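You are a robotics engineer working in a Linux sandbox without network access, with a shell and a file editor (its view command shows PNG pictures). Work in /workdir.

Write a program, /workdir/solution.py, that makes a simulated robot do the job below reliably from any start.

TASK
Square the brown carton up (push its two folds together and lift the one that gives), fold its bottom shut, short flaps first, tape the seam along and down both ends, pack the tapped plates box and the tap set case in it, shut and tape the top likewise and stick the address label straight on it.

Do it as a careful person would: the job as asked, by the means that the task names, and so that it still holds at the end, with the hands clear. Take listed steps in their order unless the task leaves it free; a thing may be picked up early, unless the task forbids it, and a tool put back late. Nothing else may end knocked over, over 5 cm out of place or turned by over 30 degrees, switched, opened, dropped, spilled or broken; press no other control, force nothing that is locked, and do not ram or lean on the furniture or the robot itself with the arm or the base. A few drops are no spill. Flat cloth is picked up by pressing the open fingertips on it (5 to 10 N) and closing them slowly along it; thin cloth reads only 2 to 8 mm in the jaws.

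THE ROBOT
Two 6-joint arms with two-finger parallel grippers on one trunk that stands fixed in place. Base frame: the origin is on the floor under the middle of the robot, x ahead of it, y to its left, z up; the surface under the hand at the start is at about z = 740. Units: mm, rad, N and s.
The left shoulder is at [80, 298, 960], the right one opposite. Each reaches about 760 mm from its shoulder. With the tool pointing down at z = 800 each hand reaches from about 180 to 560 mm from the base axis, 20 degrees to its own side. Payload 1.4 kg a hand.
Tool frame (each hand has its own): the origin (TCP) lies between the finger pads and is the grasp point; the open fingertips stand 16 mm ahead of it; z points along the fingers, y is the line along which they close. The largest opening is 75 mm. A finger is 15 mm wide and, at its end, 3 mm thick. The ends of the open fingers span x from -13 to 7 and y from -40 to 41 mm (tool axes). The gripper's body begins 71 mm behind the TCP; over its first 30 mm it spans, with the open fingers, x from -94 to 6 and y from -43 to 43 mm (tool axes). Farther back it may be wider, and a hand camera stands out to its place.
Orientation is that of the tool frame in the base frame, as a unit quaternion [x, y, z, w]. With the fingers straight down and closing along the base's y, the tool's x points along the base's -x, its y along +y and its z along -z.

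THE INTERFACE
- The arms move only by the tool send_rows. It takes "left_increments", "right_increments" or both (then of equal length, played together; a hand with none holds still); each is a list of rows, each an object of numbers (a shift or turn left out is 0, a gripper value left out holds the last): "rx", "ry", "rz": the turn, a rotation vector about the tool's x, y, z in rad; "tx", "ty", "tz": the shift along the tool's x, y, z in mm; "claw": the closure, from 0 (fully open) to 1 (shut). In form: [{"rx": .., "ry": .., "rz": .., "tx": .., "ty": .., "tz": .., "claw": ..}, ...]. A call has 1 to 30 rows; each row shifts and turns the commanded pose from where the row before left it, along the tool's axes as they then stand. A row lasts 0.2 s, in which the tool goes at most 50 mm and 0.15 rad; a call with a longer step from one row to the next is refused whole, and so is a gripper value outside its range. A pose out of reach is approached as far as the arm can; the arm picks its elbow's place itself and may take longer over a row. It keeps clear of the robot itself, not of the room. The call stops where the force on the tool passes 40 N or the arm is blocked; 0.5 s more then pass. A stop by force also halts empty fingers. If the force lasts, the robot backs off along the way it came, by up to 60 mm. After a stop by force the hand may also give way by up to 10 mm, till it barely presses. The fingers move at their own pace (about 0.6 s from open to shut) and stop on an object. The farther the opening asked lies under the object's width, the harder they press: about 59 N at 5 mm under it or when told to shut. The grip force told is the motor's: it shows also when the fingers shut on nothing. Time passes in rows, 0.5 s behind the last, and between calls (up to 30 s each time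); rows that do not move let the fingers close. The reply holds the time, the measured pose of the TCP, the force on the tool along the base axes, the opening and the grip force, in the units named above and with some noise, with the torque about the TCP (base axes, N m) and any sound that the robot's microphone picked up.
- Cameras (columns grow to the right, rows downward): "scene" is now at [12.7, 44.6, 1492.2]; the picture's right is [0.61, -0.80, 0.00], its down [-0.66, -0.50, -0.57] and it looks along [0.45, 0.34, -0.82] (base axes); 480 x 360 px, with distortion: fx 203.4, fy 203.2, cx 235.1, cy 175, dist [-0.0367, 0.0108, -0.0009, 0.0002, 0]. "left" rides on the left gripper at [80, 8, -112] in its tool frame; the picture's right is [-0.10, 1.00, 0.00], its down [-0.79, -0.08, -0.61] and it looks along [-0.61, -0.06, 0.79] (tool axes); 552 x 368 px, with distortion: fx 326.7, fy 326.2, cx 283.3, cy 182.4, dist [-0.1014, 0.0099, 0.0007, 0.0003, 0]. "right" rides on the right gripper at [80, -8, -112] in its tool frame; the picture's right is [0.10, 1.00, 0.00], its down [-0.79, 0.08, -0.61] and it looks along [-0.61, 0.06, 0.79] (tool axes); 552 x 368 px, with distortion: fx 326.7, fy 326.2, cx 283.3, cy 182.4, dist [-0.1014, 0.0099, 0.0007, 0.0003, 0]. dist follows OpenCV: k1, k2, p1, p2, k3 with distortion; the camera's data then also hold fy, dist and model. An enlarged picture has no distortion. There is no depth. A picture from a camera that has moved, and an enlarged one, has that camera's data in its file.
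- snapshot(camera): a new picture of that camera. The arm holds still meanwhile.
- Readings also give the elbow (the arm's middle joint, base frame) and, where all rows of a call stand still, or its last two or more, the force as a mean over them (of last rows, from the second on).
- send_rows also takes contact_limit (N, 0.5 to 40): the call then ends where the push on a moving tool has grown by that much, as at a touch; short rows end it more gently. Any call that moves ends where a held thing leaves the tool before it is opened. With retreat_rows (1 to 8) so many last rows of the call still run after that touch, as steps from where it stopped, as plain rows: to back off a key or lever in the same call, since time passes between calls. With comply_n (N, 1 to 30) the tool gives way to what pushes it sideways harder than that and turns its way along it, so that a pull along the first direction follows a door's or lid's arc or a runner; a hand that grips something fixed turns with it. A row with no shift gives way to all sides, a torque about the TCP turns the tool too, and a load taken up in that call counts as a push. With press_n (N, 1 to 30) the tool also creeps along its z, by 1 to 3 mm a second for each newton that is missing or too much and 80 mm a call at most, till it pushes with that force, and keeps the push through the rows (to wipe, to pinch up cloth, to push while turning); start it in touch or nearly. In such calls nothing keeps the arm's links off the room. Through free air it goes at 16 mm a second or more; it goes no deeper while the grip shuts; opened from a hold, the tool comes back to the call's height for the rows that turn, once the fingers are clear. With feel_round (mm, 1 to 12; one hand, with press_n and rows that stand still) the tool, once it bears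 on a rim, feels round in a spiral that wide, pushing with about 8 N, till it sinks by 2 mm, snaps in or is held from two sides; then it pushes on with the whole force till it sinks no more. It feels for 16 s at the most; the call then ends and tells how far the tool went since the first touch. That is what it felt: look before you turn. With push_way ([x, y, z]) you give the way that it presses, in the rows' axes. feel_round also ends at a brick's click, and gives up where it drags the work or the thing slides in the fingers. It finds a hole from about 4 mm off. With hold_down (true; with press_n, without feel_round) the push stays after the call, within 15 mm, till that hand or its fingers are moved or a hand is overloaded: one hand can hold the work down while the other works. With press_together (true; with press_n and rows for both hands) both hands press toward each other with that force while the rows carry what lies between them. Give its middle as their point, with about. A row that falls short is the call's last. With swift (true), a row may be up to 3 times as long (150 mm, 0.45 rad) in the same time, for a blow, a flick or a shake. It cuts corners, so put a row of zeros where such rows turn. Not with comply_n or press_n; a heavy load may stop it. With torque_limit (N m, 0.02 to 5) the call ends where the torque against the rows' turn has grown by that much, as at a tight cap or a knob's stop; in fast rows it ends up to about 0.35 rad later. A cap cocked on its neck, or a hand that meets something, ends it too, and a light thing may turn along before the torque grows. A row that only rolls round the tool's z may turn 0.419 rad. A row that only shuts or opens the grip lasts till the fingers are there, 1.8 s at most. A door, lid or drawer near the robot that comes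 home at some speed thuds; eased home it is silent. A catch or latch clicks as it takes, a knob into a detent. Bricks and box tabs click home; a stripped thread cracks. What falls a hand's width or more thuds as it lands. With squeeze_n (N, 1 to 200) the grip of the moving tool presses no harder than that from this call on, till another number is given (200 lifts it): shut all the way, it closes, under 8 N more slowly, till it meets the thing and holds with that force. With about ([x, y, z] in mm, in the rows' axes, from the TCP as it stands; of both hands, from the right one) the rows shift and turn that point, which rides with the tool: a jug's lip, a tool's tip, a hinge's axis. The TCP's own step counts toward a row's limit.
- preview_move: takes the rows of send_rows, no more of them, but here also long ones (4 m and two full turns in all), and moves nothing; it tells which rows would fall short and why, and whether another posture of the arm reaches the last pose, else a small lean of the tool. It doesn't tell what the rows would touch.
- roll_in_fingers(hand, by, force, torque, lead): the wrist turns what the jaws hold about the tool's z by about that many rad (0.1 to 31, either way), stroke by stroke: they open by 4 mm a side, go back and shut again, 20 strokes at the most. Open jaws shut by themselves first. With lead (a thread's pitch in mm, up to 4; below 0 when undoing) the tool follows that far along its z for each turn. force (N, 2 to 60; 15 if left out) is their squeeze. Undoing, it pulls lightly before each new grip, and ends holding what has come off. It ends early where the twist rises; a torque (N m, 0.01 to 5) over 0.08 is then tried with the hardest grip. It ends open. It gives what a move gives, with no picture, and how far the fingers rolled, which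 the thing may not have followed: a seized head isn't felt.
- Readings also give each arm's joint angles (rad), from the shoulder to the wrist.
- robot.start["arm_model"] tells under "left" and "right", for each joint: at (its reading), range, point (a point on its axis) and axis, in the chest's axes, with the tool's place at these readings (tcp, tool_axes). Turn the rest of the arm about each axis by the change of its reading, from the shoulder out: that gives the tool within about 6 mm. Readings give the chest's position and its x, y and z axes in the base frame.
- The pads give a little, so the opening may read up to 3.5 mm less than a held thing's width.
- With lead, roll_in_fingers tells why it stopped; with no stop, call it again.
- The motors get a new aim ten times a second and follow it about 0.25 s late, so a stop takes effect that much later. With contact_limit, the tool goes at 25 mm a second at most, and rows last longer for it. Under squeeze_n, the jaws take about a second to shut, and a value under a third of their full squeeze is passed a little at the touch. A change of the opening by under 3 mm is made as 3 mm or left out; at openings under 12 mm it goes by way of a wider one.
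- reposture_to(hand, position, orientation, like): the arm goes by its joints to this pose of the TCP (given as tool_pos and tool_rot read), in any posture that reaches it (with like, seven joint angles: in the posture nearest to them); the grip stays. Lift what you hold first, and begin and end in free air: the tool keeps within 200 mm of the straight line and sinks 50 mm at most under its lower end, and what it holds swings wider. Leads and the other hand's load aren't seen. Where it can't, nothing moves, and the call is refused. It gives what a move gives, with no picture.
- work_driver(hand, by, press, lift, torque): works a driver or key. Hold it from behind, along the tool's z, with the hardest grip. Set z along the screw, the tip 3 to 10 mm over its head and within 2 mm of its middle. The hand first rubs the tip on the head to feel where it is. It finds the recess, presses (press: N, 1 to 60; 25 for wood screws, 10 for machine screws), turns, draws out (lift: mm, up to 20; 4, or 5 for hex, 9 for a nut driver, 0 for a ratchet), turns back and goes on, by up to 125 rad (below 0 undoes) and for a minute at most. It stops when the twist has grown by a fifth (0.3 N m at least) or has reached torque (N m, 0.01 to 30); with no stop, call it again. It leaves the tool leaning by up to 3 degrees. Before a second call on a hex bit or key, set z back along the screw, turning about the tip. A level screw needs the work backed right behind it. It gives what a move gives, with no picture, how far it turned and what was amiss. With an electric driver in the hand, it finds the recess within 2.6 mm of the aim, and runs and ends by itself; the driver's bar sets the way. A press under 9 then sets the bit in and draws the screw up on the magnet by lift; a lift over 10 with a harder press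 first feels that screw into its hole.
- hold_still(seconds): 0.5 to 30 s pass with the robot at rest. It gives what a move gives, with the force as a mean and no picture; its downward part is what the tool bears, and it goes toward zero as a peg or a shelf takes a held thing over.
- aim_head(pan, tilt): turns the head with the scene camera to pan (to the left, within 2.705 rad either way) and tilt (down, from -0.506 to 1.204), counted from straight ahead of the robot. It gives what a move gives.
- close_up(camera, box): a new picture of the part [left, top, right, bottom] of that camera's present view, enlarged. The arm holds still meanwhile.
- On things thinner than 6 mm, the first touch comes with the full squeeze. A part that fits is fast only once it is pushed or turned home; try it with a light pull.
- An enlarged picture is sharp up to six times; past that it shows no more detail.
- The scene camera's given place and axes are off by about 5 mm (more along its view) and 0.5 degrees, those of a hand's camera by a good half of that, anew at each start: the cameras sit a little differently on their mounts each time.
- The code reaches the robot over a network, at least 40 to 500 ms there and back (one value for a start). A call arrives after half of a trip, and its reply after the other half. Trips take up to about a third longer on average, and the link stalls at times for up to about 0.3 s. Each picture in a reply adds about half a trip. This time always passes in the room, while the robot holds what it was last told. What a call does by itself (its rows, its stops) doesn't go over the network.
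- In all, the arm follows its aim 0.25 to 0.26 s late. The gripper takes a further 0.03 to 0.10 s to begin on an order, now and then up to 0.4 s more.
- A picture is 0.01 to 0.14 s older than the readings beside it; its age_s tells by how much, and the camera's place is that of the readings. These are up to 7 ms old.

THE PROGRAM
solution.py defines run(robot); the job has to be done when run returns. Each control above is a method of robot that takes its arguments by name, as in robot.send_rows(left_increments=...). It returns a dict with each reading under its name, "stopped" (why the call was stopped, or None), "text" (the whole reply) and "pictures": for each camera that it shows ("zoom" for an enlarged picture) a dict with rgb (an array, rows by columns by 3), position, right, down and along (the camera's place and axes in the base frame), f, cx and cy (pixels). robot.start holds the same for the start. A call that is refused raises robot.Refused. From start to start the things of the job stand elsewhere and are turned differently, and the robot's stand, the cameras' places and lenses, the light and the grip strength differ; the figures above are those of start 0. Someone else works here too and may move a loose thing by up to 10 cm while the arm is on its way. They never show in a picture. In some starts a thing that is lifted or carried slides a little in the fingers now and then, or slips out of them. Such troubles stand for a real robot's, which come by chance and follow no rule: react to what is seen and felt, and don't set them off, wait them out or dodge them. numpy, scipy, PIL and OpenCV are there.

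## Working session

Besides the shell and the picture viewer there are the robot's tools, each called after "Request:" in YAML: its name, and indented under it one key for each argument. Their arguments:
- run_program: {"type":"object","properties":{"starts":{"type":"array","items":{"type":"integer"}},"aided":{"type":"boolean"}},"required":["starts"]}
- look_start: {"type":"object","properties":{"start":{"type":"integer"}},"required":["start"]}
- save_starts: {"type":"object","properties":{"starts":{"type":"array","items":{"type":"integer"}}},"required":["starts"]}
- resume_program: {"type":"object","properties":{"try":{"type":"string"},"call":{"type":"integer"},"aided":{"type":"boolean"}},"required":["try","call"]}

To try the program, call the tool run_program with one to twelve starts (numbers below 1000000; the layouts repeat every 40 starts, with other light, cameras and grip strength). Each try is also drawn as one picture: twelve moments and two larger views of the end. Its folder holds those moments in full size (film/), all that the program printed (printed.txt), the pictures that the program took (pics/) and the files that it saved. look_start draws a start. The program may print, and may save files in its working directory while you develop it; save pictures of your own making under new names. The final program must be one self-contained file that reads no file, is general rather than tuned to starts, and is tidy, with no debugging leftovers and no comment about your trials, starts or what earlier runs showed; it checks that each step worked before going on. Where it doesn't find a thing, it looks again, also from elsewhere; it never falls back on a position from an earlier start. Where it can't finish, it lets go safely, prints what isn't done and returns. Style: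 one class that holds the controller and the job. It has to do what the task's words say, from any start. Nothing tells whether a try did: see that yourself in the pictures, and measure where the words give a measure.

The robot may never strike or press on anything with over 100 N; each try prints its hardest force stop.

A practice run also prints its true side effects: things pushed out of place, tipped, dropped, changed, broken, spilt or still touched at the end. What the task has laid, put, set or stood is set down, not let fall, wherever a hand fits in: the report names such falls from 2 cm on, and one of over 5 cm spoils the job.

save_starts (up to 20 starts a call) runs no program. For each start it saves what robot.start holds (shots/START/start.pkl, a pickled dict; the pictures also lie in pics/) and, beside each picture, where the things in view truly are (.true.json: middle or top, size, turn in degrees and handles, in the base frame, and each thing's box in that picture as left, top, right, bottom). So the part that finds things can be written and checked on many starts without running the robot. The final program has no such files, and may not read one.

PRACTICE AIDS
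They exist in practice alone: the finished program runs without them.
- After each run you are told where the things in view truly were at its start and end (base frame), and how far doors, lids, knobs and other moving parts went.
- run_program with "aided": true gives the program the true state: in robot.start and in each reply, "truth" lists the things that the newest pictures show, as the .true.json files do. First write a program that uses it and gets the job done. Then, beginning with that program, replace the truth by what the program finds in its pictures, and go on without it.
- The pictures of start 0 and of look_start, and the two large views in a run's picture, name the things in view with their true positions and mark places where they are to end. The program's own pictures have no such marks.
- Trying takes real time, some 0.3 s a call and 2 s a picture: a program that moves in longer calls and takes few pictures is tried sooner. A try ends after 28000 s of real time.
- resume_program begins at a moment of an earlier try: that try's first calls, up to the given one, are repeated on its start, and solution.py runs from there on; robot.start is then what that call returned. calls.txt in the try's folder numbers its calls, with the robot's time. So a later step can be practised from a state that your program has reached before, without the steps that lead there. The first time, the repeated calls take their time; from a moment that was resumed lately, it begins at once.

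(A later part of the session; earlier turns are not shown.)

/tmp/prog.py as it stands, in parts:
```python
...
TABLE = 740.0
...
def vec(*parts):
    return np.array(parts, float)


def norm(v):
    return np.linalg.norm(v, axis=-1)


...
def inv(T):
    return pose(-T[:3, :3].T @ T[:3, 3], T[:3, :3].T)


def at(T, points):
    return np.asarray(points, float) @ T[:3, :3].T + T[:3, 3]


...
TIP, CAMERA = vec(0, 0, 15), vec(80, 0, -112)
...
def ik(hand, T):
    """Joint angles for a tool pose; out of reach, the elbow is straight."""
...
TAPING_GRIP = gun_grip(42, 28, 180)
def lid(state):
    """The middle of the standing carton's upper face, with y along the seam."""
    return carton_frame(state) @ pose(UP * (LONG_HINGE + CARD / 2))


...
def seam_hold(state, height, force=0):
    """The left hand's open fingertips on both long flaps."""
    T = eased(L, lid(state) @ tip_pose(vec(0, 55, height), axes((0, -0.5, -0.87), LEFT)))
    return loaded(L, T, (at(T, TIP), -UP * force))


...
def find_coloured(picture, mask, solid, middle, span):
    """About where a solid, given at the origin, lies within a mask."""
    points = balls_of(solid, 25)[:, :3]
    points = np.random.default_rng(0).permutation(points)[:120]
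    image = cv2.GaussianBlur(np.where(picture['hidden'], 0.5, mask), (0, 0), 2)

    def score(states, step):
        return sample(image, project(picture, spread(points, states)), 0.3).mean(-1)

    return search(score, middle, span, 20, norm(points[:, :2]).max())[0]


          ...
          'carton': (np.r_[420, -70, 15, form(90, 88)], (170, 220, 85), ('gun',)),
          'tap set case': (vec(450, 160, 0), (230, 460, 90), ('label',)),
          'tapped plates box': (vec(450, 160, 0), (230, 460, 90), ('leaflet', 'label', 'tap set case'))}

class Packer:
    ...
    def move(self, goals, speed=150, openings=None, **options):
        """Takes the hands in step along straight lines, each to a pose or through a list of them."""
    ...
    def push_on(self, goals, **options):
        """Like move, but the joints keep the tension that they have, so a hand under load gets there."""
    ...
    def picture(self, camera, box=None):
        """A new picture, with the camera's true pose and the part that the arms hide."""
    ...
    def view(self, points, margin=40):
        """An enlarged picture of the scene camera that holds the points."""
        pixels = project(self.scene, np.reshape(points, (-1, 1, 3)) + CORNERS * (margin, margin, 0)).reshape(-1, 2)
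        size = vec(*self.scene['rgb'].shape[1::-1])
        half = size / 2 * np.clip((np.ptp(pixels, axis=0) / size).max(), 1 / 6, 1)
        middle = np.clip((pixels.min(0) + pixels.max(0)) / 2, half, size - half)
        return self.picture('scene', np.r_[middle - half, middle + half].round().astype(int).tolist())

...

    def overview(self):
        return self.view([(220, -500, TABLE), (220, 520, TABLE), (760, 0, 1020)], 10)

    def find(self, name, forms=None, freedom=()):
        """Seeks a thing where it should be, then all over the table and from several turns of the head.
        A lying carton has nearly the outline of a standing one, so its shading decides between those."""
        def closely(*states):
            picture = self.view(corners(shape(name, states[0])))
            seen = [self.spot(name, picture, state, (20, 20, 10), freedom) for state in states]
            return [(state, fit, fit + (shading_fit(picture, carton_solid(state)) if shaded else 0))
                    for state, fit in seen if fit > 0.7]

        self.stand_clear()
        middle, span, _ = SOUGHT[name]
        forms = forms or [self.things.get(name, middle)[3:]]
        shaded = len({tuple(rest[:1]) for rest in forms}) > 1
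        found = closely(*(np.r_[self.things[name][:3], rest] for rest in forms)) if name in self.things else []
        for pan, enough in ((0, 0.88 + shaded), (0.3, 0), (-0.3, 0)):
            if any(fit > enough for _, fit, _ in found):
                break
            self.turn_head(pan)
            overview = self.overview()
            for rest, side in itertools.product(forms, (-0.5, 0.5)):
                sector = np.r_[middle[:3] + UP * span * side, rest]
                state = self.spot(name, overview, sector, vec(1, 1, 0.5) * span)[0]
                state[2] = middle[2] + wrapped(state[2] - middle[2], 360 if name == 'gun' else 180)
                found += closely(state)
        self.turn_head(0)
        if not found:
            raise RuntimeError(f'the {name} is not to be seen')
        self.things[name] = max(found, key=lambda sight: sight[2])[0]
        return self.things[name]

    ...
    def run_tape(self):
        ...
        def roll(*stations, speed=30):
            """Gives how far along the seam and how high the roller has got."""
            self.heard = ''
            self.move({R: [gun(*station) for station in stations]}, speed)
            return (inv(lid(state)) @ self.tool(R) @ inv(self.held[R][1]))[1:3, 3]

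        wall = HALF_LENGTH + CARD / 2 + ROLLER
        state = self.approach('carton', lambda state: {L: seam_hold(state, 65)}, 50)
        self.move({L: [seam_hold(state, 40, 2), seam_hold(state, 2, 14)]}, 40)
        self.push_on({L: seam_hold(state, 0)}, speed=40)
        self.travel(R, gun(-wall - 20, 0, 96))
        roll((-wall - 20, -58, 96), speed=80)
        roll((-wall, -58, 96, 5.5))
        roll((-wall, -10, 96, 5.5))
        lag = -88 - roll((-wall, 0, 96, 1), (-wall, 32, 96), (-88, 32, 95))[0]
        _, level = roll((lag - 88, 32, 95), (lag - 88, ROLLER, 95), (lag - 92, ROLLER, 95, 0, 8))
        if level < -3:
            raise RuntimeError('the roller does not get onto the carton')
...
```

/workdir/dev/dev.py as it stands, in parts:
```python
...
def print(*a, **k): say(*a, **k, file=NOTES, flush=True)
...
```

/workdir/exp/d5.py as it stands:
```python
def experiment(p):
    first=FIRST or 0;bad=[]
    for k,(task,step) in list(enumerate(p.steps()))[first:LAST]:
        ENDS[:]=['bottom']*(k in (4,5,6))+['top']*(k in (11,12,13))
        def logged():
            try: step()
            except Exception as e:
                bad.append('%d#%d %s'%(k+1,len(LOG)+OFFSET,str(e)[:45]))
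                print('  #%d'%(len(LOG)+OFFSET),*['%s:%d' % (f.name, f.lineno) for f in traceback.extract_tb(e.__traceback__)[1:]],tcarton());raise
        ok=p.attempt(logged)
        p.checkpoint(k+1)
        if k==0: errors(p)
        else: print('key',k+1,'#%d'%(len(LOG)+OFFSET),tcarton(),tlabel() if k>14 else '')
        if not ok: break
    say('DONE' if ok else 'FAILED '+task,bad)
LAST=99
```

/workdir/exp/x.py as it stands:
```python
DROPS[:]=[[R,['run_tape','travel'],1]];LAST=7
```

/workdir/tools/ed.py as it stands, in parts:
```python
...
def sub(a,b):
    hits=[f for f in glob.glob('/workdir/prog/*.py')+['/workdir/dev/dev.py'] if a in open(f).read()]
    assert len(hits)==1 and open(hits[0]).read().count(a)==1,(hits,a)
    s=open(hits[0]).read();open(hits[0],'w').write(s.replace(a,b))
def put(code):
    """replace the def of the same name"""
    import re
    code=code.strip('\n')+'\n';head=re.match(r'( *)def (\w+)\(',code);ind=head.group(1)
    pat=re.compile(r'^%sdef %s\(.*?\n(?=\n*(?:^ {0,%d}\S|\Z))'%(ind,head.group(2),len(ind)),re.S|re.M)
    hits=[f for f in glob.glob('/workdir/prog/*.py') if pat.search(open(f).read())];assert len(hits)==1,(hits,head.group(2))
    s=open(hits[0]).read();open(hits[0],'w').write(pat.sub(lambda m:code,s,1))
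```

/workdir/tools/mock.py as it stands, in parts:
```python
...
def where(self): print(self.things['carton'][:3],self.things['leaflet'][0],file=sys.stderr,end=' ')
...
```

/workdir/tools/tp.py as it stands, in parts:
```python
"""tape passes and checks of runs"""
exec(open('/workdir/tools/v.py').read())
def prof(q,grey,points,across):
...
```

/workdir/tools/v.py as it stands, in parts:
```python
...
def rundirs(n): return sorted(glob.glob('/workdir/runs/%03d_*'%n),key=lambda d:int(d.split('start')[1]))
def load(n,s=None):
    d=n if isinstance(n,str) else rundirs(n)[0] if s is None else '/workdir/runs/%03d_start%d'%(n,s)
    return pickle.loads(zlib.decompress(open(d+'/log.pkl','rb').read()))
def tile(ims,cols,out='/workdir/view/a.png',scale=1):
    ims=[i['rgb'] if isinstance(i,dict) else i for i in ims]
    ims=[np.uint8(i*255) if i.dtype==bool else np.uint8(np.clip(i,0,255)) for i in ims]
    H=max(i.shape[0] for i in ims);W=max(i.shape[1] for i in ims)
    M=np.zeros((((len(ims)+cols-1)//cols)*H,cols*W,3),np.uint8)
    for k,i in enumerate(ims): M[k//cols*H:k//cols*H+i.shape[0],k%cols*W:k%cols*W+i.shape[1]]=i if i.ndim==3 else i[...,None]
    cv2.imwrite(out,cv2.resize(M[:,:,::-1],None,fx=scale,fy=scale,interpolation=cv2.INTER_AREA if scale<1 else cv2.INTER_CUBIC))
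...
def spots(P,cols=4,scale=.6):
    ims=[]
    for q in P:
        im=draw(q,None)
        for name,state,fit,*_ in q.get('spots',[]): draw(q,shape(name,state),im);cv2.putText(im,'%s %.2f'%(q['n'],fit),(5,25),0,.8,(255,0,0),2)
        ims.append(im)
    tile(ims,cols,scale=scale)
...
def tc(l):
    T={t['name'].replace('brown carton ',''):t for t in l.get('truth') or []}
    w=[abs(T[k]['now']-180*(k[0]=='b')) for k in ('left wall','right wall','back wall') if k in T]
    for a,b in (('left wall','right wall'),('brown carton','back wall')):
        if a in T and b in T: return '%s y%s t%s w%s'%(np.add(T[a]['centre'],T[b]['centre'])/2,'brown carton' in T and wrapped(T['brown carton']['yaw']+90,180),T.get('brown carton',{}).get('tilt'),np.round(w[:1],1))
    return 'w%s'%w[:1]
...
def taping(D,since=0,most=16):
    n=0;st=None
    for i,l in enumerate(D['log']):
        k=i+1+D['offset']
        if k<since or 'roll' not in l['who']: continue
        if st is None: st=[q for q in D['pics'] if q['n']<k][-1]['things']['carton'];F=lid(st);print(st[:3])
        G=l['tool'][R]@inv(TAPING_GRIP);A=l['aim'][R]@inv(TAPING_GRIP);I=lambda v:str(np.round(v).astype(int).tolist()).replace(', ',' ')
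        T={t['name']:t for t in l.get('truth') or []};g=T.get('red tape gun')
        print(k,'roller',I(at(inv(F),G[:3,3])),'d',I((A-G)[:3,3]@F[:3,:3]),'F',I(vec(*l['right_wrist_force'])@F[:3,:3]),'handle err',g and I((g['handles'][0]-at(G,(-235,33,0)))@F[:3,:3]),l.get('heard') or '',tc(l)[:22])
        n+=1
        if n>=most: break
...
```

```bash
cd /workdir && cat > /tmp/a.py <<'E'
exec(open('tools/v.py').read())
D=load(84,55)
taping(D,492,18)
P=[q for q in D['pics'] if q['n'] in (349,539)]
D2=load(84,52)
P+=[q for q in D2['pics'] if q['n'] in (368,410)]
tile(P,2)
taping(D2,320,9)
E
python3 /tmp/a.py
```

```text
[409.2 -38.9  55.2]
509 roller [7 -140 -54] d [7 -5 67] F [0 -1 -3] handle err [10 -4 4]  w[87.3]
510 roller [6 -110 -56] d [8 -35 10] F [1 -8 -3] handle err [10 -7 4]  w[87.3]
511 roller [5 -110 -9] d [-9 69 -29] F [1 -6 -3] handle err [9 -7 4]  w[87.3]
512 roller [4 -91 33] d [-7 50 -22] F [0 0 -4] handle err [10 -4 3] rip w[87.3]
513 roller [-3 -91 5] d [18 -6 40] F [0 0 4] handle err [11 -2 6]  w[87.3]
514 roller [8 -58 6] d [-19 -42 -5] F [0 -1 5] handle err [9 -5 6] rip w[87.3]
519 roller [10 27 6] d [-16 -79 -9] F [0 -2 5] handle err [9 -3 5] rip, rip, rip, rip, rip w[87.3]
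520 roller [5 77 7] d [-18 -35 -15] F [0 -1 5] handle err [8 -2 3] rip, rip, rip w[87.3]
521 roller [1 128 -11] d [-7 -33 4] F [0 0 -4] handle err [8 1 1]  w[87.3]
522 roller [4 126 -23] d [0 -3 28] F [0 1 -3] handle err [7 2 1]  w[87.3]
523 roller [-1 107 -21] d [4 13 12] F [-2 1 -4] handle err [8 4 0]  w[87.3]
524 roller [2 104 -25] d [-9 -13 24] F [-1 6 -5] handle err [7 4 3]  w[87.3]
525 roller [4 104 -61] d [-31 -50 77] F [-1 7 -4] handle err [8 5 3] snap, rip, snap, rip w[87.3]
526 roller [8 107 -61] d [-35 -53 38] F [0 3 -6] handle err [7 4 2] snap w[87.3]
527 roller [4 149 44] d [-13 -77 -80] F [0 1 -4] handle err [7 0 1]  w[87.3]
[408.1 -45.2  57.6]
338 roller [0 -136 -58] d [13 -8 70] F [1 -2 -3] handle err [-7 -6 1]  [409.5 -53.  856. ] y5
339 roller [-1 -109 -58] d [14 -36 12] F [1 -7 -3] handle err [-7 -10 2]  [409.5 -53.  856. ] y5
340 roller [-2 -109 -10] d [0 69 -26] F [-2 -4 -4] handle err [-7 -9 2] rip [409.5 -53.  856. ] y5
341 roller [-1 -89 31] d [-1 49 -19] F [1 -1 -4] handle err [-5 -7 1]  [409.5 -53.5 856. ] y5
342 roller [-3 -91 8] d [16 -5 37] F [-2 1 4] handle err [-5 -4 5] rip [409.5 -53.5 856. ] y5
343 roller [8 -65 9] d [-18 -39 -8] F [2 -2 7] handle err [-5 -6 4] rip [409.5 -53.5 856. ] y5
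348 roller [7 26 9] d [-12 -81 -9] F [0 -1 6] handle err [1 -5 3]  [408.5 -55.  856. ] y5
349 roller [-2 74 9] d [-11 -32 -15] F [0 -1 6] handle err [3 -5 1] snap, rip, rip, rip [408.5 -55.  856. ] y5
350 roller [-2 130 -7] d [-4 -35 2] F [-1 -1 -4] handle err [5 -4 -1] rip [408.5 -55.  856. ] y5
```

View /workdir/view/a.png

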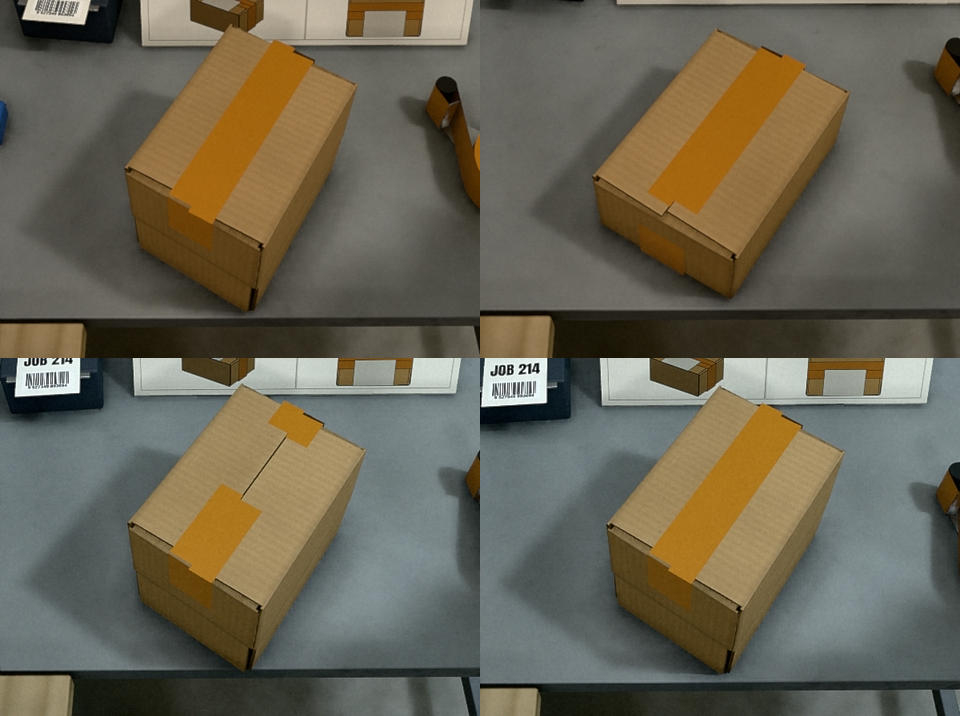

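```bash
cd /workdir && cat > tools/passes.py <<'E'
exec(open('/workdir/tools/v.py').read())
rows=[]
for n in map(int,sys.argv[1:]):
  for d in rundirs(n):
    D=load(d);log=D['log'];cur=None
    for i,l in enumerate(log):
        if 'roll' not in l['who']: continue
        if cur is None or i-last>12:
            st=[q for q in D['pics'] if q['n']<i+1+D['offset']][-1]['things']['carton'];F=lid(st);cur=[];rows.append((d[-11:],i+1+D['offset'],st,cur))
        last=i
        G=inv(F)@l['tool'][R]@inv(TAPING_GRIP)
        cur.append((G,vec(*l['right_wrist_force'])@F[:3,:3],str(l.get('heard') or '')))
pickle.dump(rows,open('/tmp/passes.pkl','wb'))
for d,k,st,c in rows:
    if len(c)<10: continue
    print(d[-10:],k,'T' if st[9] else 'B',*['|%3.0f %4.0f t%+.0f F%.0f %-5s'%(G[0,3],G[1,3],np.degrees(G[2,2]),f[2],h.replace('rip','r').replace('snap','S').replace(', ','')) for G,f,h in c[4:9]],'z%.0f'%c[4][0][2,3])
E
python3 tools/passes.py 80 81 84
```

```text
80_start12 339 B | -0  -91 t+0 F6 r     |  8  -62 t-1 F5 r     |  8   26 t-1 F5 rrrr  |  1   77 t+0 F3 rrr   |  1  130 t+1 F-4 r     z8
80_start12 538 T |  5  -91 t-0 F7 r     | 12  -65 t-1 F7 r     | 11   25 t-1 F5 rrrr  |  2   72 t+0 F4 rrr   |  2  134 t+1 F-4 r     z11
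80_start13 350 B | -3  -92 t+1 F2 r     |  6  -61 t-1 F5 r     |  6   30 t-1 F4 rrrr  |  1   80 t-0 F3 rrr   | -2  128 t+1 F-4 r     z6
80_start13 547 T | -9  -92 t+2 F2       |  8  -57 t-1 F4 r     |  7   30 t-1 F3 rrrr  |  3   80 t-0 F4 rr    |  4  128 t+0 F-3 r     z3
80_start16 317 B | -5  -92 t+1 F6 r     |  6  -59 t-1 F5 r     |  4   28 t-1 F3 rrrr  | -0   79 t-0 F2 rrr   | -1  127 t+1 F-4 r     z6
80_start16 505 T | -9  -93 t+2 F0       |  2  -57 t+0 F2 r     |  2   29 t-0 F3 rrrrr | -4   78 t+1 F1 rrr   | -2  125 t+1 F-4 r     z5
80_start17 361 B | -6  -93 t+1 F4 r     |  3  -60 t-0 F5 r     |  3   29 t-0 F5 rrrr  | -1   80 t+0 F2 rrr   | -1  127 t+1 F-6 r     z7
80_start17 548 T | -5  -92 t+2 F2 r     |  6  -60 t-1 F5 r     |  7   30 t-1 F4 rrrr  |  1   78 t+0 F2 rrr   |  0  128 t+1 F-3 r     z6
80_start18 310 B | -4  -92 t+1 F6 r     |  2  -60 t-0 F5       |  4   27 t-0 F2 S     | -2   82 t+0 F2 rr    | -1  126 t+1 F-5 r     z9
80_start18 351 B | -7  -93 t+1 F2       |  2  -58 t-1 F4 r     |  0   34 t-0 F2 rrrr  | -4   84 t+0 F2 rrr   | -3  125 t+1 F-5 r     z8
80_start18 554 T | -1  -92 t+0 F3 r     |  6  -60 t-1 F5 r     |  5   30 t-1 F3 rrrr  | -2   77 t+0 F3 rrr   | -2  129 t+1 F-5 r     z11
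80_start19 336 B | -3  -91 t+0 F7 r     |  6  -64 t-1 F6 r     |  6   26 t-1 F4 rrrr  | -1   77 t-0 F3 rrr   | -3  127 t+1 F-4 r     z8
80_start19 521 T | -5  -91 t+1 F3 r     |  5  -59 t-0 F5 r     |  6   26 t-1 F4 rrrrr | -1   74 t+0 F4 rrr   | -3  129 t+1 F-5 r     z6
81_start40 340 B | -2  -92 t-0 F4 r     |  6  -64 t-1 F5 r     |  6   29 t-1 F3 rrrr  | -3   77 t-0 F4 rrr   | -3  130 t+1 F-4 r     z10
81_start40 541 T | -5  -90 t+0 F6 r     |  2  -61 t-1 F5 r     |  2   28 t-1 F5 rrrr  | -5   80 t+0 F2 rrr   | -4  126 t+1 F-4 r     z11
81_start41 339 B | -3  -91 t+1 F2 r     |  4  -62 t-1 F6 r     |  4   29 t-1 F5 rrrr  | -1   80 t-0 F5 rrr   | -1  126 t+1 F-4 r     z9
81_start41 527 T | -7  -92 t+2 F4       |  7  -61 t-1 F5 r     |  7   30 t-1 F4 rrrr  |  2   77 t-0 F3 rrr   |  0  129 t+1 F-4 r     z5
81_start43 320 B |  6  -93 t-1 F9 r     | 10  -65 t-1 F6 r     |  6   29 t-1 F4 rrrr  |  1   79 t-0 F3 rrr   |  1  124 t-0 F-4 r     z16
81_start43 508 T | -4  -91 t+1 F4       | 10  -60 t-1 F7 r     | 10   26 t-1 F4 rrrrr |  6   77 t-1 F3 rrr   |  2  128 t+1 F-5 r     z4
81_start44 332 B | -8  -93 t+1 F5 r     |  3  -61 t-0 F4 r     |  0   29 t-0 F4 rrrrr | -3   78 t+0 F2 rrr   | -3  125 t+1 F-5 r     z6
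81_start44 526 T |-10  -92 t+2 F2       |  0  -57 t-0 F5 r     |  1   28 t-0 F3 rrrrr | -3   76 t+0 F2 rrr   | -2  130 t+1 F-4 r     z5
81_start45 324 B | -6  -90 t+1 F4 r     |  6  -60 t-1 F3 r     |  4   29 t-1 F3 rrrr  | -1   80 t+0 F4 rrr   | -2  126 t+1 F-3 r     z7
81_start45 512 T |-10  -91 t+1 F4       | -1  -55 t-0 F3 r     | -3   33 t-0 F1 rrrr  | -6   81 t+0 F3 rrr   | -4  125 t+1 F-5 r     z8
81_start46 322 B | -5  -91 t+1 F6 r     |  6  -58 t-0 F4 r     |  4   31 t-0 F3 rrrr  | -0   84 t+0 F3 rrr   |  0  126 t+1 F-3 r     z6
81_start46 520 T | -6  -93 t+2 F2 r     |  6  -58 t+0 F3 r     |  5   32 t-0 F2 rrrr  | -1   84 t+1 F2 rr    |  1  128 t+1 F-3 r     z6
81_start51 365 B | -2  -91 t+1 F1 r     |  6  -63 t-1 F5 r     |  6   26 t-1 F4 rrrr  | -0   78 t-0 F4 rrr   | -1  128 t+1 F-4 r     z9
81_start51 552 T | -5  -91 t+1 F5 r     |  8  -63 t-1 F5 r     |  5   30 t-0 F2 rrrr  |  1   76 t+0 F4 rrr   | -1  131 t+1 F-4 r     z7
84_start47 356 B | -5  -94 t+1 F1       |  5  -59 t-1 F6 r     |  4   28 t-1 F4 rrrr  | -1   79 t+0 F4 rrr   | -2  128 t+1 F-4 r     z6
84_start47 551 T | -6  -90 t+2 F4 r     |  9  -58 t-1 F5 r     |  8   29 t-1 F2 rrrr  |  2   78 t-0 F2 rrr   |  1  128 t+1 F-4 r     z3
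84_start48 336 B | -4  -92 t+1 F5       |  6  -61 t-1 F4 rr    |  4   28 t-0 F2 rrr   | -0   79 t+0 F2 rrr   | -3  125 t+1 F-3 r     z7
84_start48 539 T | -5  -89 t+1 F2 r     |  4  -57 t-0 F6 r     |  2   29 t-0 F4 rrrr  | -1   78 t+0 F3 rrr   | -2  126 t+1 F-5 r     z8
84_start49 328 B | -1  -92 t+1 F7 r     | 13  -62 t-2 F6 r     | 11   28 t-1 F4 rrrrr |  4   77 t-0 F4 rrr   |  2  131 t+1 F-5 r     z5
84_start50 366 B | -5  -93 t+1 F2 r     |  4  -60 t-0 F4 r     |  4   28 t-0 F4 rrrr  | -2   78 t+0 F4 rrr   |  1  124 t+1 F-5 r     z7
84_start50 568 T | -7  -93 t+2 F1       |  7  -58 t-1 F4 r     |  6   30 t-0 F3 rrrr  | -0   77 t+0 F3 rrr   |  2  130 t+1 F-4 r     z3
84_start52 338 B | -3  -91 t+0 F4 r     |  8  -65 t-1 F7 r     |  7   26 t-1 F6       | -2   74 t+0 F6 Srrr  | -2  130 t+1 F-4 r     z8
84_start52 381 B | -1  -91 t+0 F4 r     |  7  -65 t-1 F5 r     |  6   26 t-1 F3 rrrrr | -0   75 t-0 F2 rrr   | -1  132 t+0 F-4 r     z9
84_start52 572 T | -2  -91 t+0 F4 r     |  6  -62 t-1 F7 r     |  5   24 t-1 F4 rrrr  | -3   74 t+0 F3 rrr   | -1  128 t+1 F-4 r     z10
84_start53 374 B | -5  -93 t+1 F2 r     |  6  -60 t-0 F4 r     |  4   27 t-0 F5 rrrr  | -1   77 t+0 F3 rrr   | -1  129 t+1 F-3 r     z6
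84_start53 567 T | -6  -93 t+2 F4 r     |  7  -58 t-0 F5 r     |  5   26 t-0 F4 rrrr  | -0   77 t+0 F2 rrr   |  1  127 t+1 F-3 r     z5
84_start54 346 B | -9  -94 t+2 F0       |  2  -60 t-0 F3 r     |  0   30 t-0 F3 rrrr  | -2   80 t+0 F2 rrr   | -4  127 t+1 F-5 r     z6
84_start54 542 T |-15  -94 t+3 F0       | -3  -58 t+1 F1 r     | -3   30 t+0 F2 rrrr  | -6   80 t+1 F2 rrr   | -5  125 t+1 F-4 r     z6
84_start55 319 B | -4  -92 t+1 F3       | 10  -65 t-1 F6 rr    |  9   27 t-1 F3 rrrrr |  3   78 t-0 F4 rrr   | -3  128 t+1 F-5 r     z6
84_start55 509 T | -3  -91 t+1 F4       |  8  -58 t-1 F5 r     | 10   27 t-1 F5 rrrrr |  5   77 t-0 F5 rrr   |  1  128 t+1 F-4       z5
```

```bash
cd /workdir && grep -v "^key" runs/084_start49/notes.txt | cut -c1-260 | head -12; cat > /tmp/a.py <<'E'
exec(open('tools/v.py').read())
D=load(84,49)
for i in range(403,430):
    l=D['log'][i]
    t=[x for x in l.get('truth') or [] if x['name'].startswith('tap set')]
    print(i+1,l['control'],l['who'][-3:],at(l['tool'][L],TIP),np.degrees(ik(L,l['tool'][L])).round(),l.get('left_opening'),t and (t[0]['centre'],t[0]['yaw']))
P=[q for q in D['pics'] if 420<q['n']<446]
print([q['n'] for q in P])
spots([P[0],P[1],P[2],P[3],P[6],P[9]],3,.8)
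E
python3 /tmp/a.py
```

```text
label [4.5 2.  0.6] gun [6.6 5.  1.2] carton [5.7 1.2 0.3] tap se [4.8 1.2 0.3] tapped [4.7 0.5 0. ] 
  there? gun right False [ 3.4 -0.3 -1.5] 0.67 pic 109
  #419 ['park', 'put', 'travel'] stopped in row 26 (left hand): the held thing left the tool; the commanded pose is now the measured one []
  #419 <lambda>:1741 pack:1632 park:1230 put:1208 travel:995 play:890 [404. -28. 787.] yaw 54 tilt 90 wall []  STALE
Trouble: stopped in row 26 (left hand): the held thing left the tool; the commanded pose is now the measured one
  #445 <lambda>:1741 pack:1630 find:1079 [404. -28. 787.] yaw 54 tilt 90 wall []  STALE
Trouble: the tap set case is not to be seen
  #471 <lambda>:1741 pack:1630 find:1079 [404. -28. 787.] yaw 54 tilt 90 wall []  STALE
Trouble: the tap set case is not to be seen
  #497 <lambda>:1741 pack:1630 find:1079 [404. -28. 787.] yaw 54 tilt 90 wall []  STALE
Trouble: the tap set case is not to be seen
  #523 <lambda>:1741 pack:1630 find:1079 [404. -28. 787.] yaw 54 tilt 90 wall []  STALE
404 send_rows ['carry_to_work', 'pinch_flaps', 'move'] [261.3 488.  994.6] [ 43.  -3. 100.  69.   0.  -0.] 0.0 ([483.0, 289.0, 754.0], 62.0)
405 send_rows ['carry_to_work', 'pinch_flaps', 'grip'] [261.3 488.  994.6] [ 43.  -3. 100.  69.   0.  -0.] 0.0 ([483.0, 289.0, 754.0], 62.0)
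406 send_rows ['settle', 'carry_to_work', 'move'] [261.3 488.  994.6] [ 43.  -3. 100.  69.   0.  -0.] 0.0 ([483.0, 289.0, 754.0], 62.0)
407 send_rows ['leave_flaps', 'relax', 'move'] [261.3 488.  994.6] [ 43.  -3. 100.  69.   0.  -0.] 0.0 ([483.0, 289.0, 754.0], 62.0)
408 send_rows ['settle', 'leave_flaps', 'grip'] [261.3 488.  994.6] [ 43.  -3. 100.  69.   0.  -0.] 0.0 ([483.0, 289.0, 754.0], 62.0)
409 send_rows ['settle', 'leave_flaps', 'move'] [261.3 488.  994.6] [ 43.  -3. 100.  69.   0.  -0.] 0.0 ([483.0, 289.0, 754.0], 62.0)
410 send_rows ['find', 'stand_clear', 'travel'] [261.3 488.  994.6] [ 43.  -3. 100.  69.   0.  -0.] 0.0 ([483.0, 289.0, 754.0], 62.0)
411 close_up ['view', 'picture', 'picture'] [261.3 488.  994.6] [ 43.  -3. 100.  69.   0.  -0.] None ([483.0, 289.0, 754.0], 62.0)
412 close_up ['view', 'picture', 'picture'] [261.3 488.  994.6] [ 43.  -3. 100.  69.   0.  -0.] None ([483.0, 289.0, 754.0], 62.0)
413 close_up ['view', 'picture', 'picture'] [261.3 488.  994.6] [ 43.  -3. 100.  69.   0.  -0.] None ([483.0, 289.0, 754.0], 62.0)
414 send_rows ['pick', 'approach', 'travel'] [491.8 298.7 844.6] [-12.  33.  95.  49.  14. 106.] 74.5 ([483.0, 289.0, 754.0], 62.0)
415 snapshot ['still_there', 'picture', 'picture'] [491.8 298.7 844.6] [-12.  33.  95.  49.  14. 106.] None ([483.0, 289.0, 754.0], 62.0)
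416 send_rows ['park', 'pick', 'move'] [481.4 274.9 756.3] [-15.  42. 102.  33.  14. 103.] 74.5 ([483.0, 289.0, 754.0], 62.0)
417 send_rows ['park', 'pick', 'grip'] [481.9 275.5 755.8] [-15.  42. 102.  33.  15. 102.] 49.8 ([484.0, 289.0, 754.0], 63.0)
418 send_rows ['park', 'pick', 'move'] [481.1 275.1 790.4] [-15.  38. 100.  39.  15. 102.] 49.8 ([482.0, 289.0, 787.0], 63.0)
419 send_rows ['park', 'put', 'travel'] [371.  535.2 807.4] [28. 54. 67. 70. 15. 16.] 31.8 ([346.0, 588.0, 754.0], -173.0)
420 send_rows ['let_go', 'relax', 'move'] [370.9 535.5 807.4] [29. 54. 67. 70. 15. 16.] 16.8 ([346.0, 588.0, 754.0], -173.0)
421 send_rows ['attempt', 'let_go', 'grip'] [371.1 535.2 807.4] [28. 54. 67. 70. 15. 16.] 0.0 ([346.0, 588.0, 754.0], -173.0)
422 send_rows ['let_go', 'relax', 'move'] [371.1 535.2 807.4] [28. 54. 67. 70. 15. 16.] 0.0 ([346.0, 588.0, 754.0], -173.0)
423 send_rows ['attempt', 'let_go', 'grip'] [371.1 535.2 807.4] [28. 54. 67. 70. 15. 16.] 8.0 ([346.0, 588.0, 754.0], -173.0)
424 send_rows ['attempt', 'let_go', 'move'] [371.2 535.1 807.4] [28. 54. 67. 70. 15. 16.] 8.0 ([346.0, 588.0, 754.0], -173.0)
425 send_rows ['let_go', 'stand_clear', 'travel'] [371.2 535.2 807.4] [28. 54. 67. 70. 15. 16.] 8.0 ([346.0, 588.0, 754.0], -173.0)
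426 send_rows ['attempt', 'let_go', 'move'] [370.6 534.9 855.5] [29. 51. 62. 79. 15. 16.] 8.0 ([346.0, 588.0, 754.0], -173.0)
427 send_rows ['let_go', 'stand_clear', 'travel'] [261.5 487.8 993.4] [ 43.  -3. 100.  69.   0.  -0.] 8.0 ([346.0, 588.0, 754.0], -173.0)
428 close_up ['view', 'picture', 'picture'] [261.5 487.8 993.4] [ 43.  -3. 100.  69.   0.  -0.] None ([346.0, 588.0, 754.0], -173.0)
429 close_up ['view', 'picture', 'picture'] [261.5 487.8 993.4] [ 43.  -3. 100.  69.   0.  -0.] None ([346.0, 588.0, 754.0], -173.0)
430 close_up ['view', 'picture', 'picture'] [261.5 487.8 993.4] [ 43.  -3. 100.  69.   0.  -0.] None ([346.0, 588.0, 754.0], -173.0)
[428, 429, 430, 431, 432, 433, 435, 436, 437, 438, 440, 441, 442, 443, 445]
```

View /workdir/view/a.png

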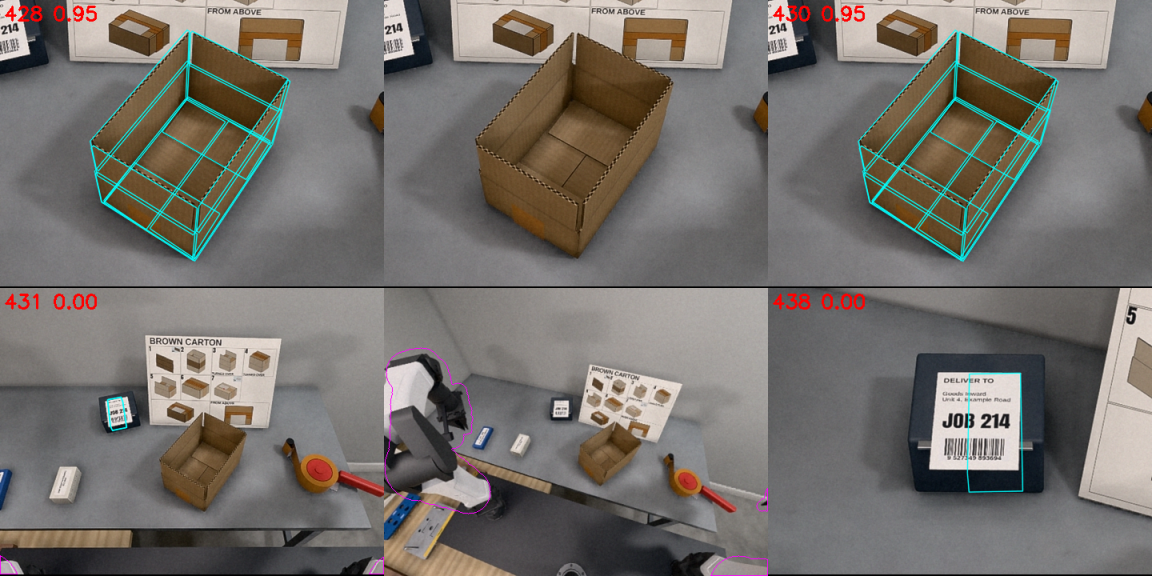

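```bash
cd /workdir && cat tools/ed.py && cat > /tmp/e.py <<'E'
exec(open('tools/ed.py').read())
sub('''    image = cv2.GaussianBlur(np.where(picture['hidden'], 0.5, mask), (0, 0), 2)''','''    image = cv2.GaussianBlur(np.where(picture['hidden'], 0.3, mask), (0, 0), 2)''')
put('''    def overview(self):
        """The whole table, or the side of it that the head is turned to."""
        middle = 1100 * self.pan
        half, far = (280, (700, middle, TABLE)) if self.pan else (510, (760, 0, 1020))
        return self.view([(220, middle - half, TABLE), (220, middle + half, TABLE), far], 10)
''')
sub("(0.3, 0), (-0.3, 0)","(0.35, 0), (-0.3, 0)")
sub("""'tap set case': (vec(450, 160, 0), (230, 460, 90)""","""'tap set case': (vec(450, 200, 0), (230, 500, 90)""")
sub("""'tapped plates box': (vec(450, 160, 0), (230, 460, 90)""","""'tapped plates box': (vec(450, 200, 0), (230, 500, 90)""")
sub('''        self.move({L: [seam_hold(state, 40, 2), seam_hold(state, 2, 14)]}, 40)
''','''        self.move({L: seam_hold(state, 35, 2)}, 40)
        for height in (22, 10, 2):
            self.push_on({L: seam_hold(state, height)}, speed=40)
        self.move({L: seam_hold(state, 1, 17)}, 40)
''')
E
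python3 /tmp/e.py; cat > /tmp/a.py <<'E'
exec(open('tools/v.py').read())
for n in (77,78,79,80,81,84):
  for d in rundirs(n):
    D=load(d);log=D['log']
    for i,l in enumerate(log):
        if 'held thing' in str(l['stopped']):
            h=L if 'left hand' in l['stopped'] else R
            j=max(k for k in range(i) if log[k]['who'][-1]=='grip')
            dist=sum(norm((log[k]['tool'][h]-log[k+1]['tool'][h])[:3,3]) for k in range(j,i))
            print(d[-11:],i+1,l['who'][-3:],'t %.1f'%(l['time_s']-log[j]['time_s']),'dist %.0f'%dist,l['tool'][h][:3,3],l['stopped'][:20])
E
python3 /tmp/a.py
```

```text
import glob
def sub(a,b):
    hits=[f for f in glob.glob('/workdir/prog/*.py')+['/workdir/dev/dev.py'] if a in open(f).read()]
    assert len(hits)==1 and open(hits[0]).read().count(a)==1,(hits,a)
    s=open(hits[0]).read();open(hits[0],'w').write(s.replace(a,b))
def put(code):
    """replace the def of the same name"""
    import re
    code=code.strip('\n')+'\n';head=re.match(r'( *)def (\w+)\(',code);ind=head.group(1)
    pat=re.compile(r'^%sdef %s\(.*?\n(?=\n*(?:^ {0,%d}\S|\Z))'%(ind,head.group(2),len(ind)),re.S|re.M)
    hits=[f for f in glob.glob('/workdir/prog/*.py') if pat.search(open(f).read())];assert len(hits)==1,(hits,head.group(2))
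    s=open(hits[0]).read();open(hits[0],'w').write(pat.sub(lambda m:code,s,1))
/077_start3 321 ['tape', 'run_tape', 'travel'] t 19.9 dist 113 [ 422.1 -484.7  849.7] stopped in row 5 (ri
/078_start8 163 ['park', 'pick', 'move'] t 1.4 dist 36 [518.1 287.1 806.2] stopped in row 3 (le
/078_start8 186 ['park', 'put', 'travel'] t 3.7 dist 157 [457.3 395.8 821. ] stopped in row 5 (le
/078_start8 469 ['pack', 'pick', 'move'] t 1.3 dist 34 [349.1 340.8 815.6] stopped in row 2 (le
079_start12 350 ['tape', 'run_tape', 'travel'] t 18.3 dist 127 [ 448.1 -430.2  854.5] stopped in row 7 (ri
079_start12 557 ['tape', 'run_tape', 'travel'] t 15.5 dist 276 [ 516.7 -322.7  931.9] stopped in row 20 (r
080_start12 160 ['park', 'put', 'travel'] t 4.8 dist 158 [524.3 284.5 854.5] stopped in row 5 (le
080_start18 455 ['pack', 'approach', 'travel'] t 2.1 dist 36 [347.4 382.1 816.3] stopped in row 1 (le
081_start42 398 ['tape', 'run_tape', 'travel'] t 15.6 dist 181 [ 452.8 -430.7  913.2] stopped in row 12 (r
084_start49 419 ['park', 'put', 'travel'] t 8.4 dist 317 [375.2 533.1 821.6] stopped in row 26 (l
```

```bash
cd /workdir && cat > /tmp/a.py <<'E'
exec(open('tools/v.py').read())
tile([load(84,s)['pics'][-2] for s in (47,48,50,52)],2)
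E
python3 /tmp/a.py; echo "FIRST=13;LAST=14" > exp/x.py; ./build -r 084_start55 14 exp/d5.py exp/x.py
```

```text
resume 084_start55 680
```

View /workdir/view/a.png

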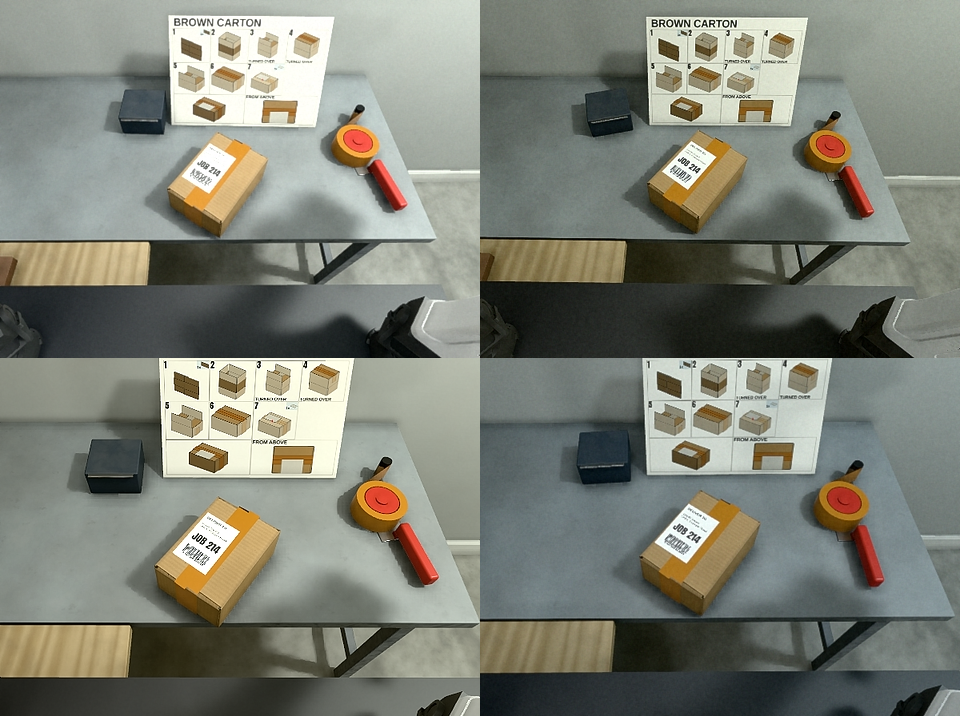

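Request:
resume_program:
  try: "084_start55"
  call: 680
  aided: true

```text
start 55: the program ran to its end; ended at 1886 s after 243 calls; force stops 7, the hardest at 54 N; side effects: none; picture: runs/085_start55/film.png
truly, at the start (base frame, mm): brown carton middle [490.0, -61.0, 742.0], turned -82.0 degrees; tapped plates box middle [375.0, 272.0, 762.0], turned 103.0 degrees; brown carton inside top [451.0, -67.0, 813.0], turned -82.0 degrees; tap set case middle [520.0, 301.0, 754.0], turned -92.0 degrees; address label middle [681.0, 175.0, 815.0], turned -97.0 degrees; brown carton left bottom flap middle [409.0, -42.0, 748.0], turned to 0.0 degrees (shut 90.0, open 0.0); brown carton front bottom flap middle [410.0, -73.0, 742.0], turned to 0.0 degrees (shut 90.0, open 0.0); brown carton back bottom flap middle [430.0, -211.0, 751.0], turned to 0.0 degrees (shut 90.0, open 0.0); brown carton left wall middle [486.0, -31.0, 748.0], turned to 2.0 degrees (shut 90.0, open 0.0); brown carton back wall middle [511.0, -199.0, 751.0], turned to 178.0 degrees (shut 90.0, open 0.0); brown carton left top flap middle [562.0, -20.0, 748.0], turned to 0.0 degrees (shut 90.0, open 0.0); brown carton front top flap middle [571.0, -49.0, 742.0], turned to 0.0 degrees (shut 90.0, open 0.0); label feeder middle [707.0, 172.0, 777.0], turned -97.0 degrees; brown carton back top flap middle [591.0, -187.0, 751.0], turned to 0.0 degrees (shut 90.0, open 0.0); jig parts board middle [183.0, 565.0, 759.0], turned 0.0 degrees; drill bush middle [153.0, 565.0, 759.0], turned 0.0 degrees
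truly, at the end (base frame, mm): brown carton middle [450.0, -18.0, 787.0], turned -37.0 degrees; tapped plates box middle [379.0, -88.0, 769.0], turned -36.0 degrees; brown carton inside top [407.0, -75.0, 748.0], turned -37.0 degrees; tap set case middle [414.0, -33.0, 761.0], turned -39.0 degrees; address label middle [681.0, 175.0, 815.0], turned -97.0 degrees
truly, parts that move: brown carton left bottom flap turns from 90 (shut) to 0 (open) degrees: 0 at the start, -1.3 to 100.8 on the way, 89.7 at the end; brown carton front bottom flap turns from 90 (shut) to 0 (open) degrees: 0 at the start, 0 to 90.5 on the way, 90 at the end; brown carton back bottom flap turns from 90 (shut) to 0 (open) degrees: 0 at the start, 0 to 90.4 on the way, 90 at the end; brown carton left wall turns from 90 (shut) to 0 (open) degrees: 2 at the start, 2 to 135 on the way, 87.4 at the end; brown carton back wall turns from 90 (shut) to 0 (open) degrees: 178 at the start, 45 to 178 on the way, 92.6 at the end; brown carton left top flap turns from 90 (shut) to 0 (open) degrees: 0 at the start, -0.3 to 99 on the way, 89.9 at the end; brown carton front top flap turns from 90 (shut) to 0 (open) degrees: 0 at the start, -1.2 to 90.4 on the way, 90.3 at the end; brown carton back top flap turns from 90 (shut) to 0 (open) degrees: 0 at the start, -1 to 90.5 on the way, 90.2 at the end
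FAILED tape the top ["14#715 the roller does not get over the carton's edg", '14#745 stopped in row 8 (left hand): the force on th', "14#792 the roller does not get over the carton's edg", "14#841 the roller does not get over the carton's edg", "14#890 the roller does not get over the carton's edg", '14#910 a pose was out of reach']
```

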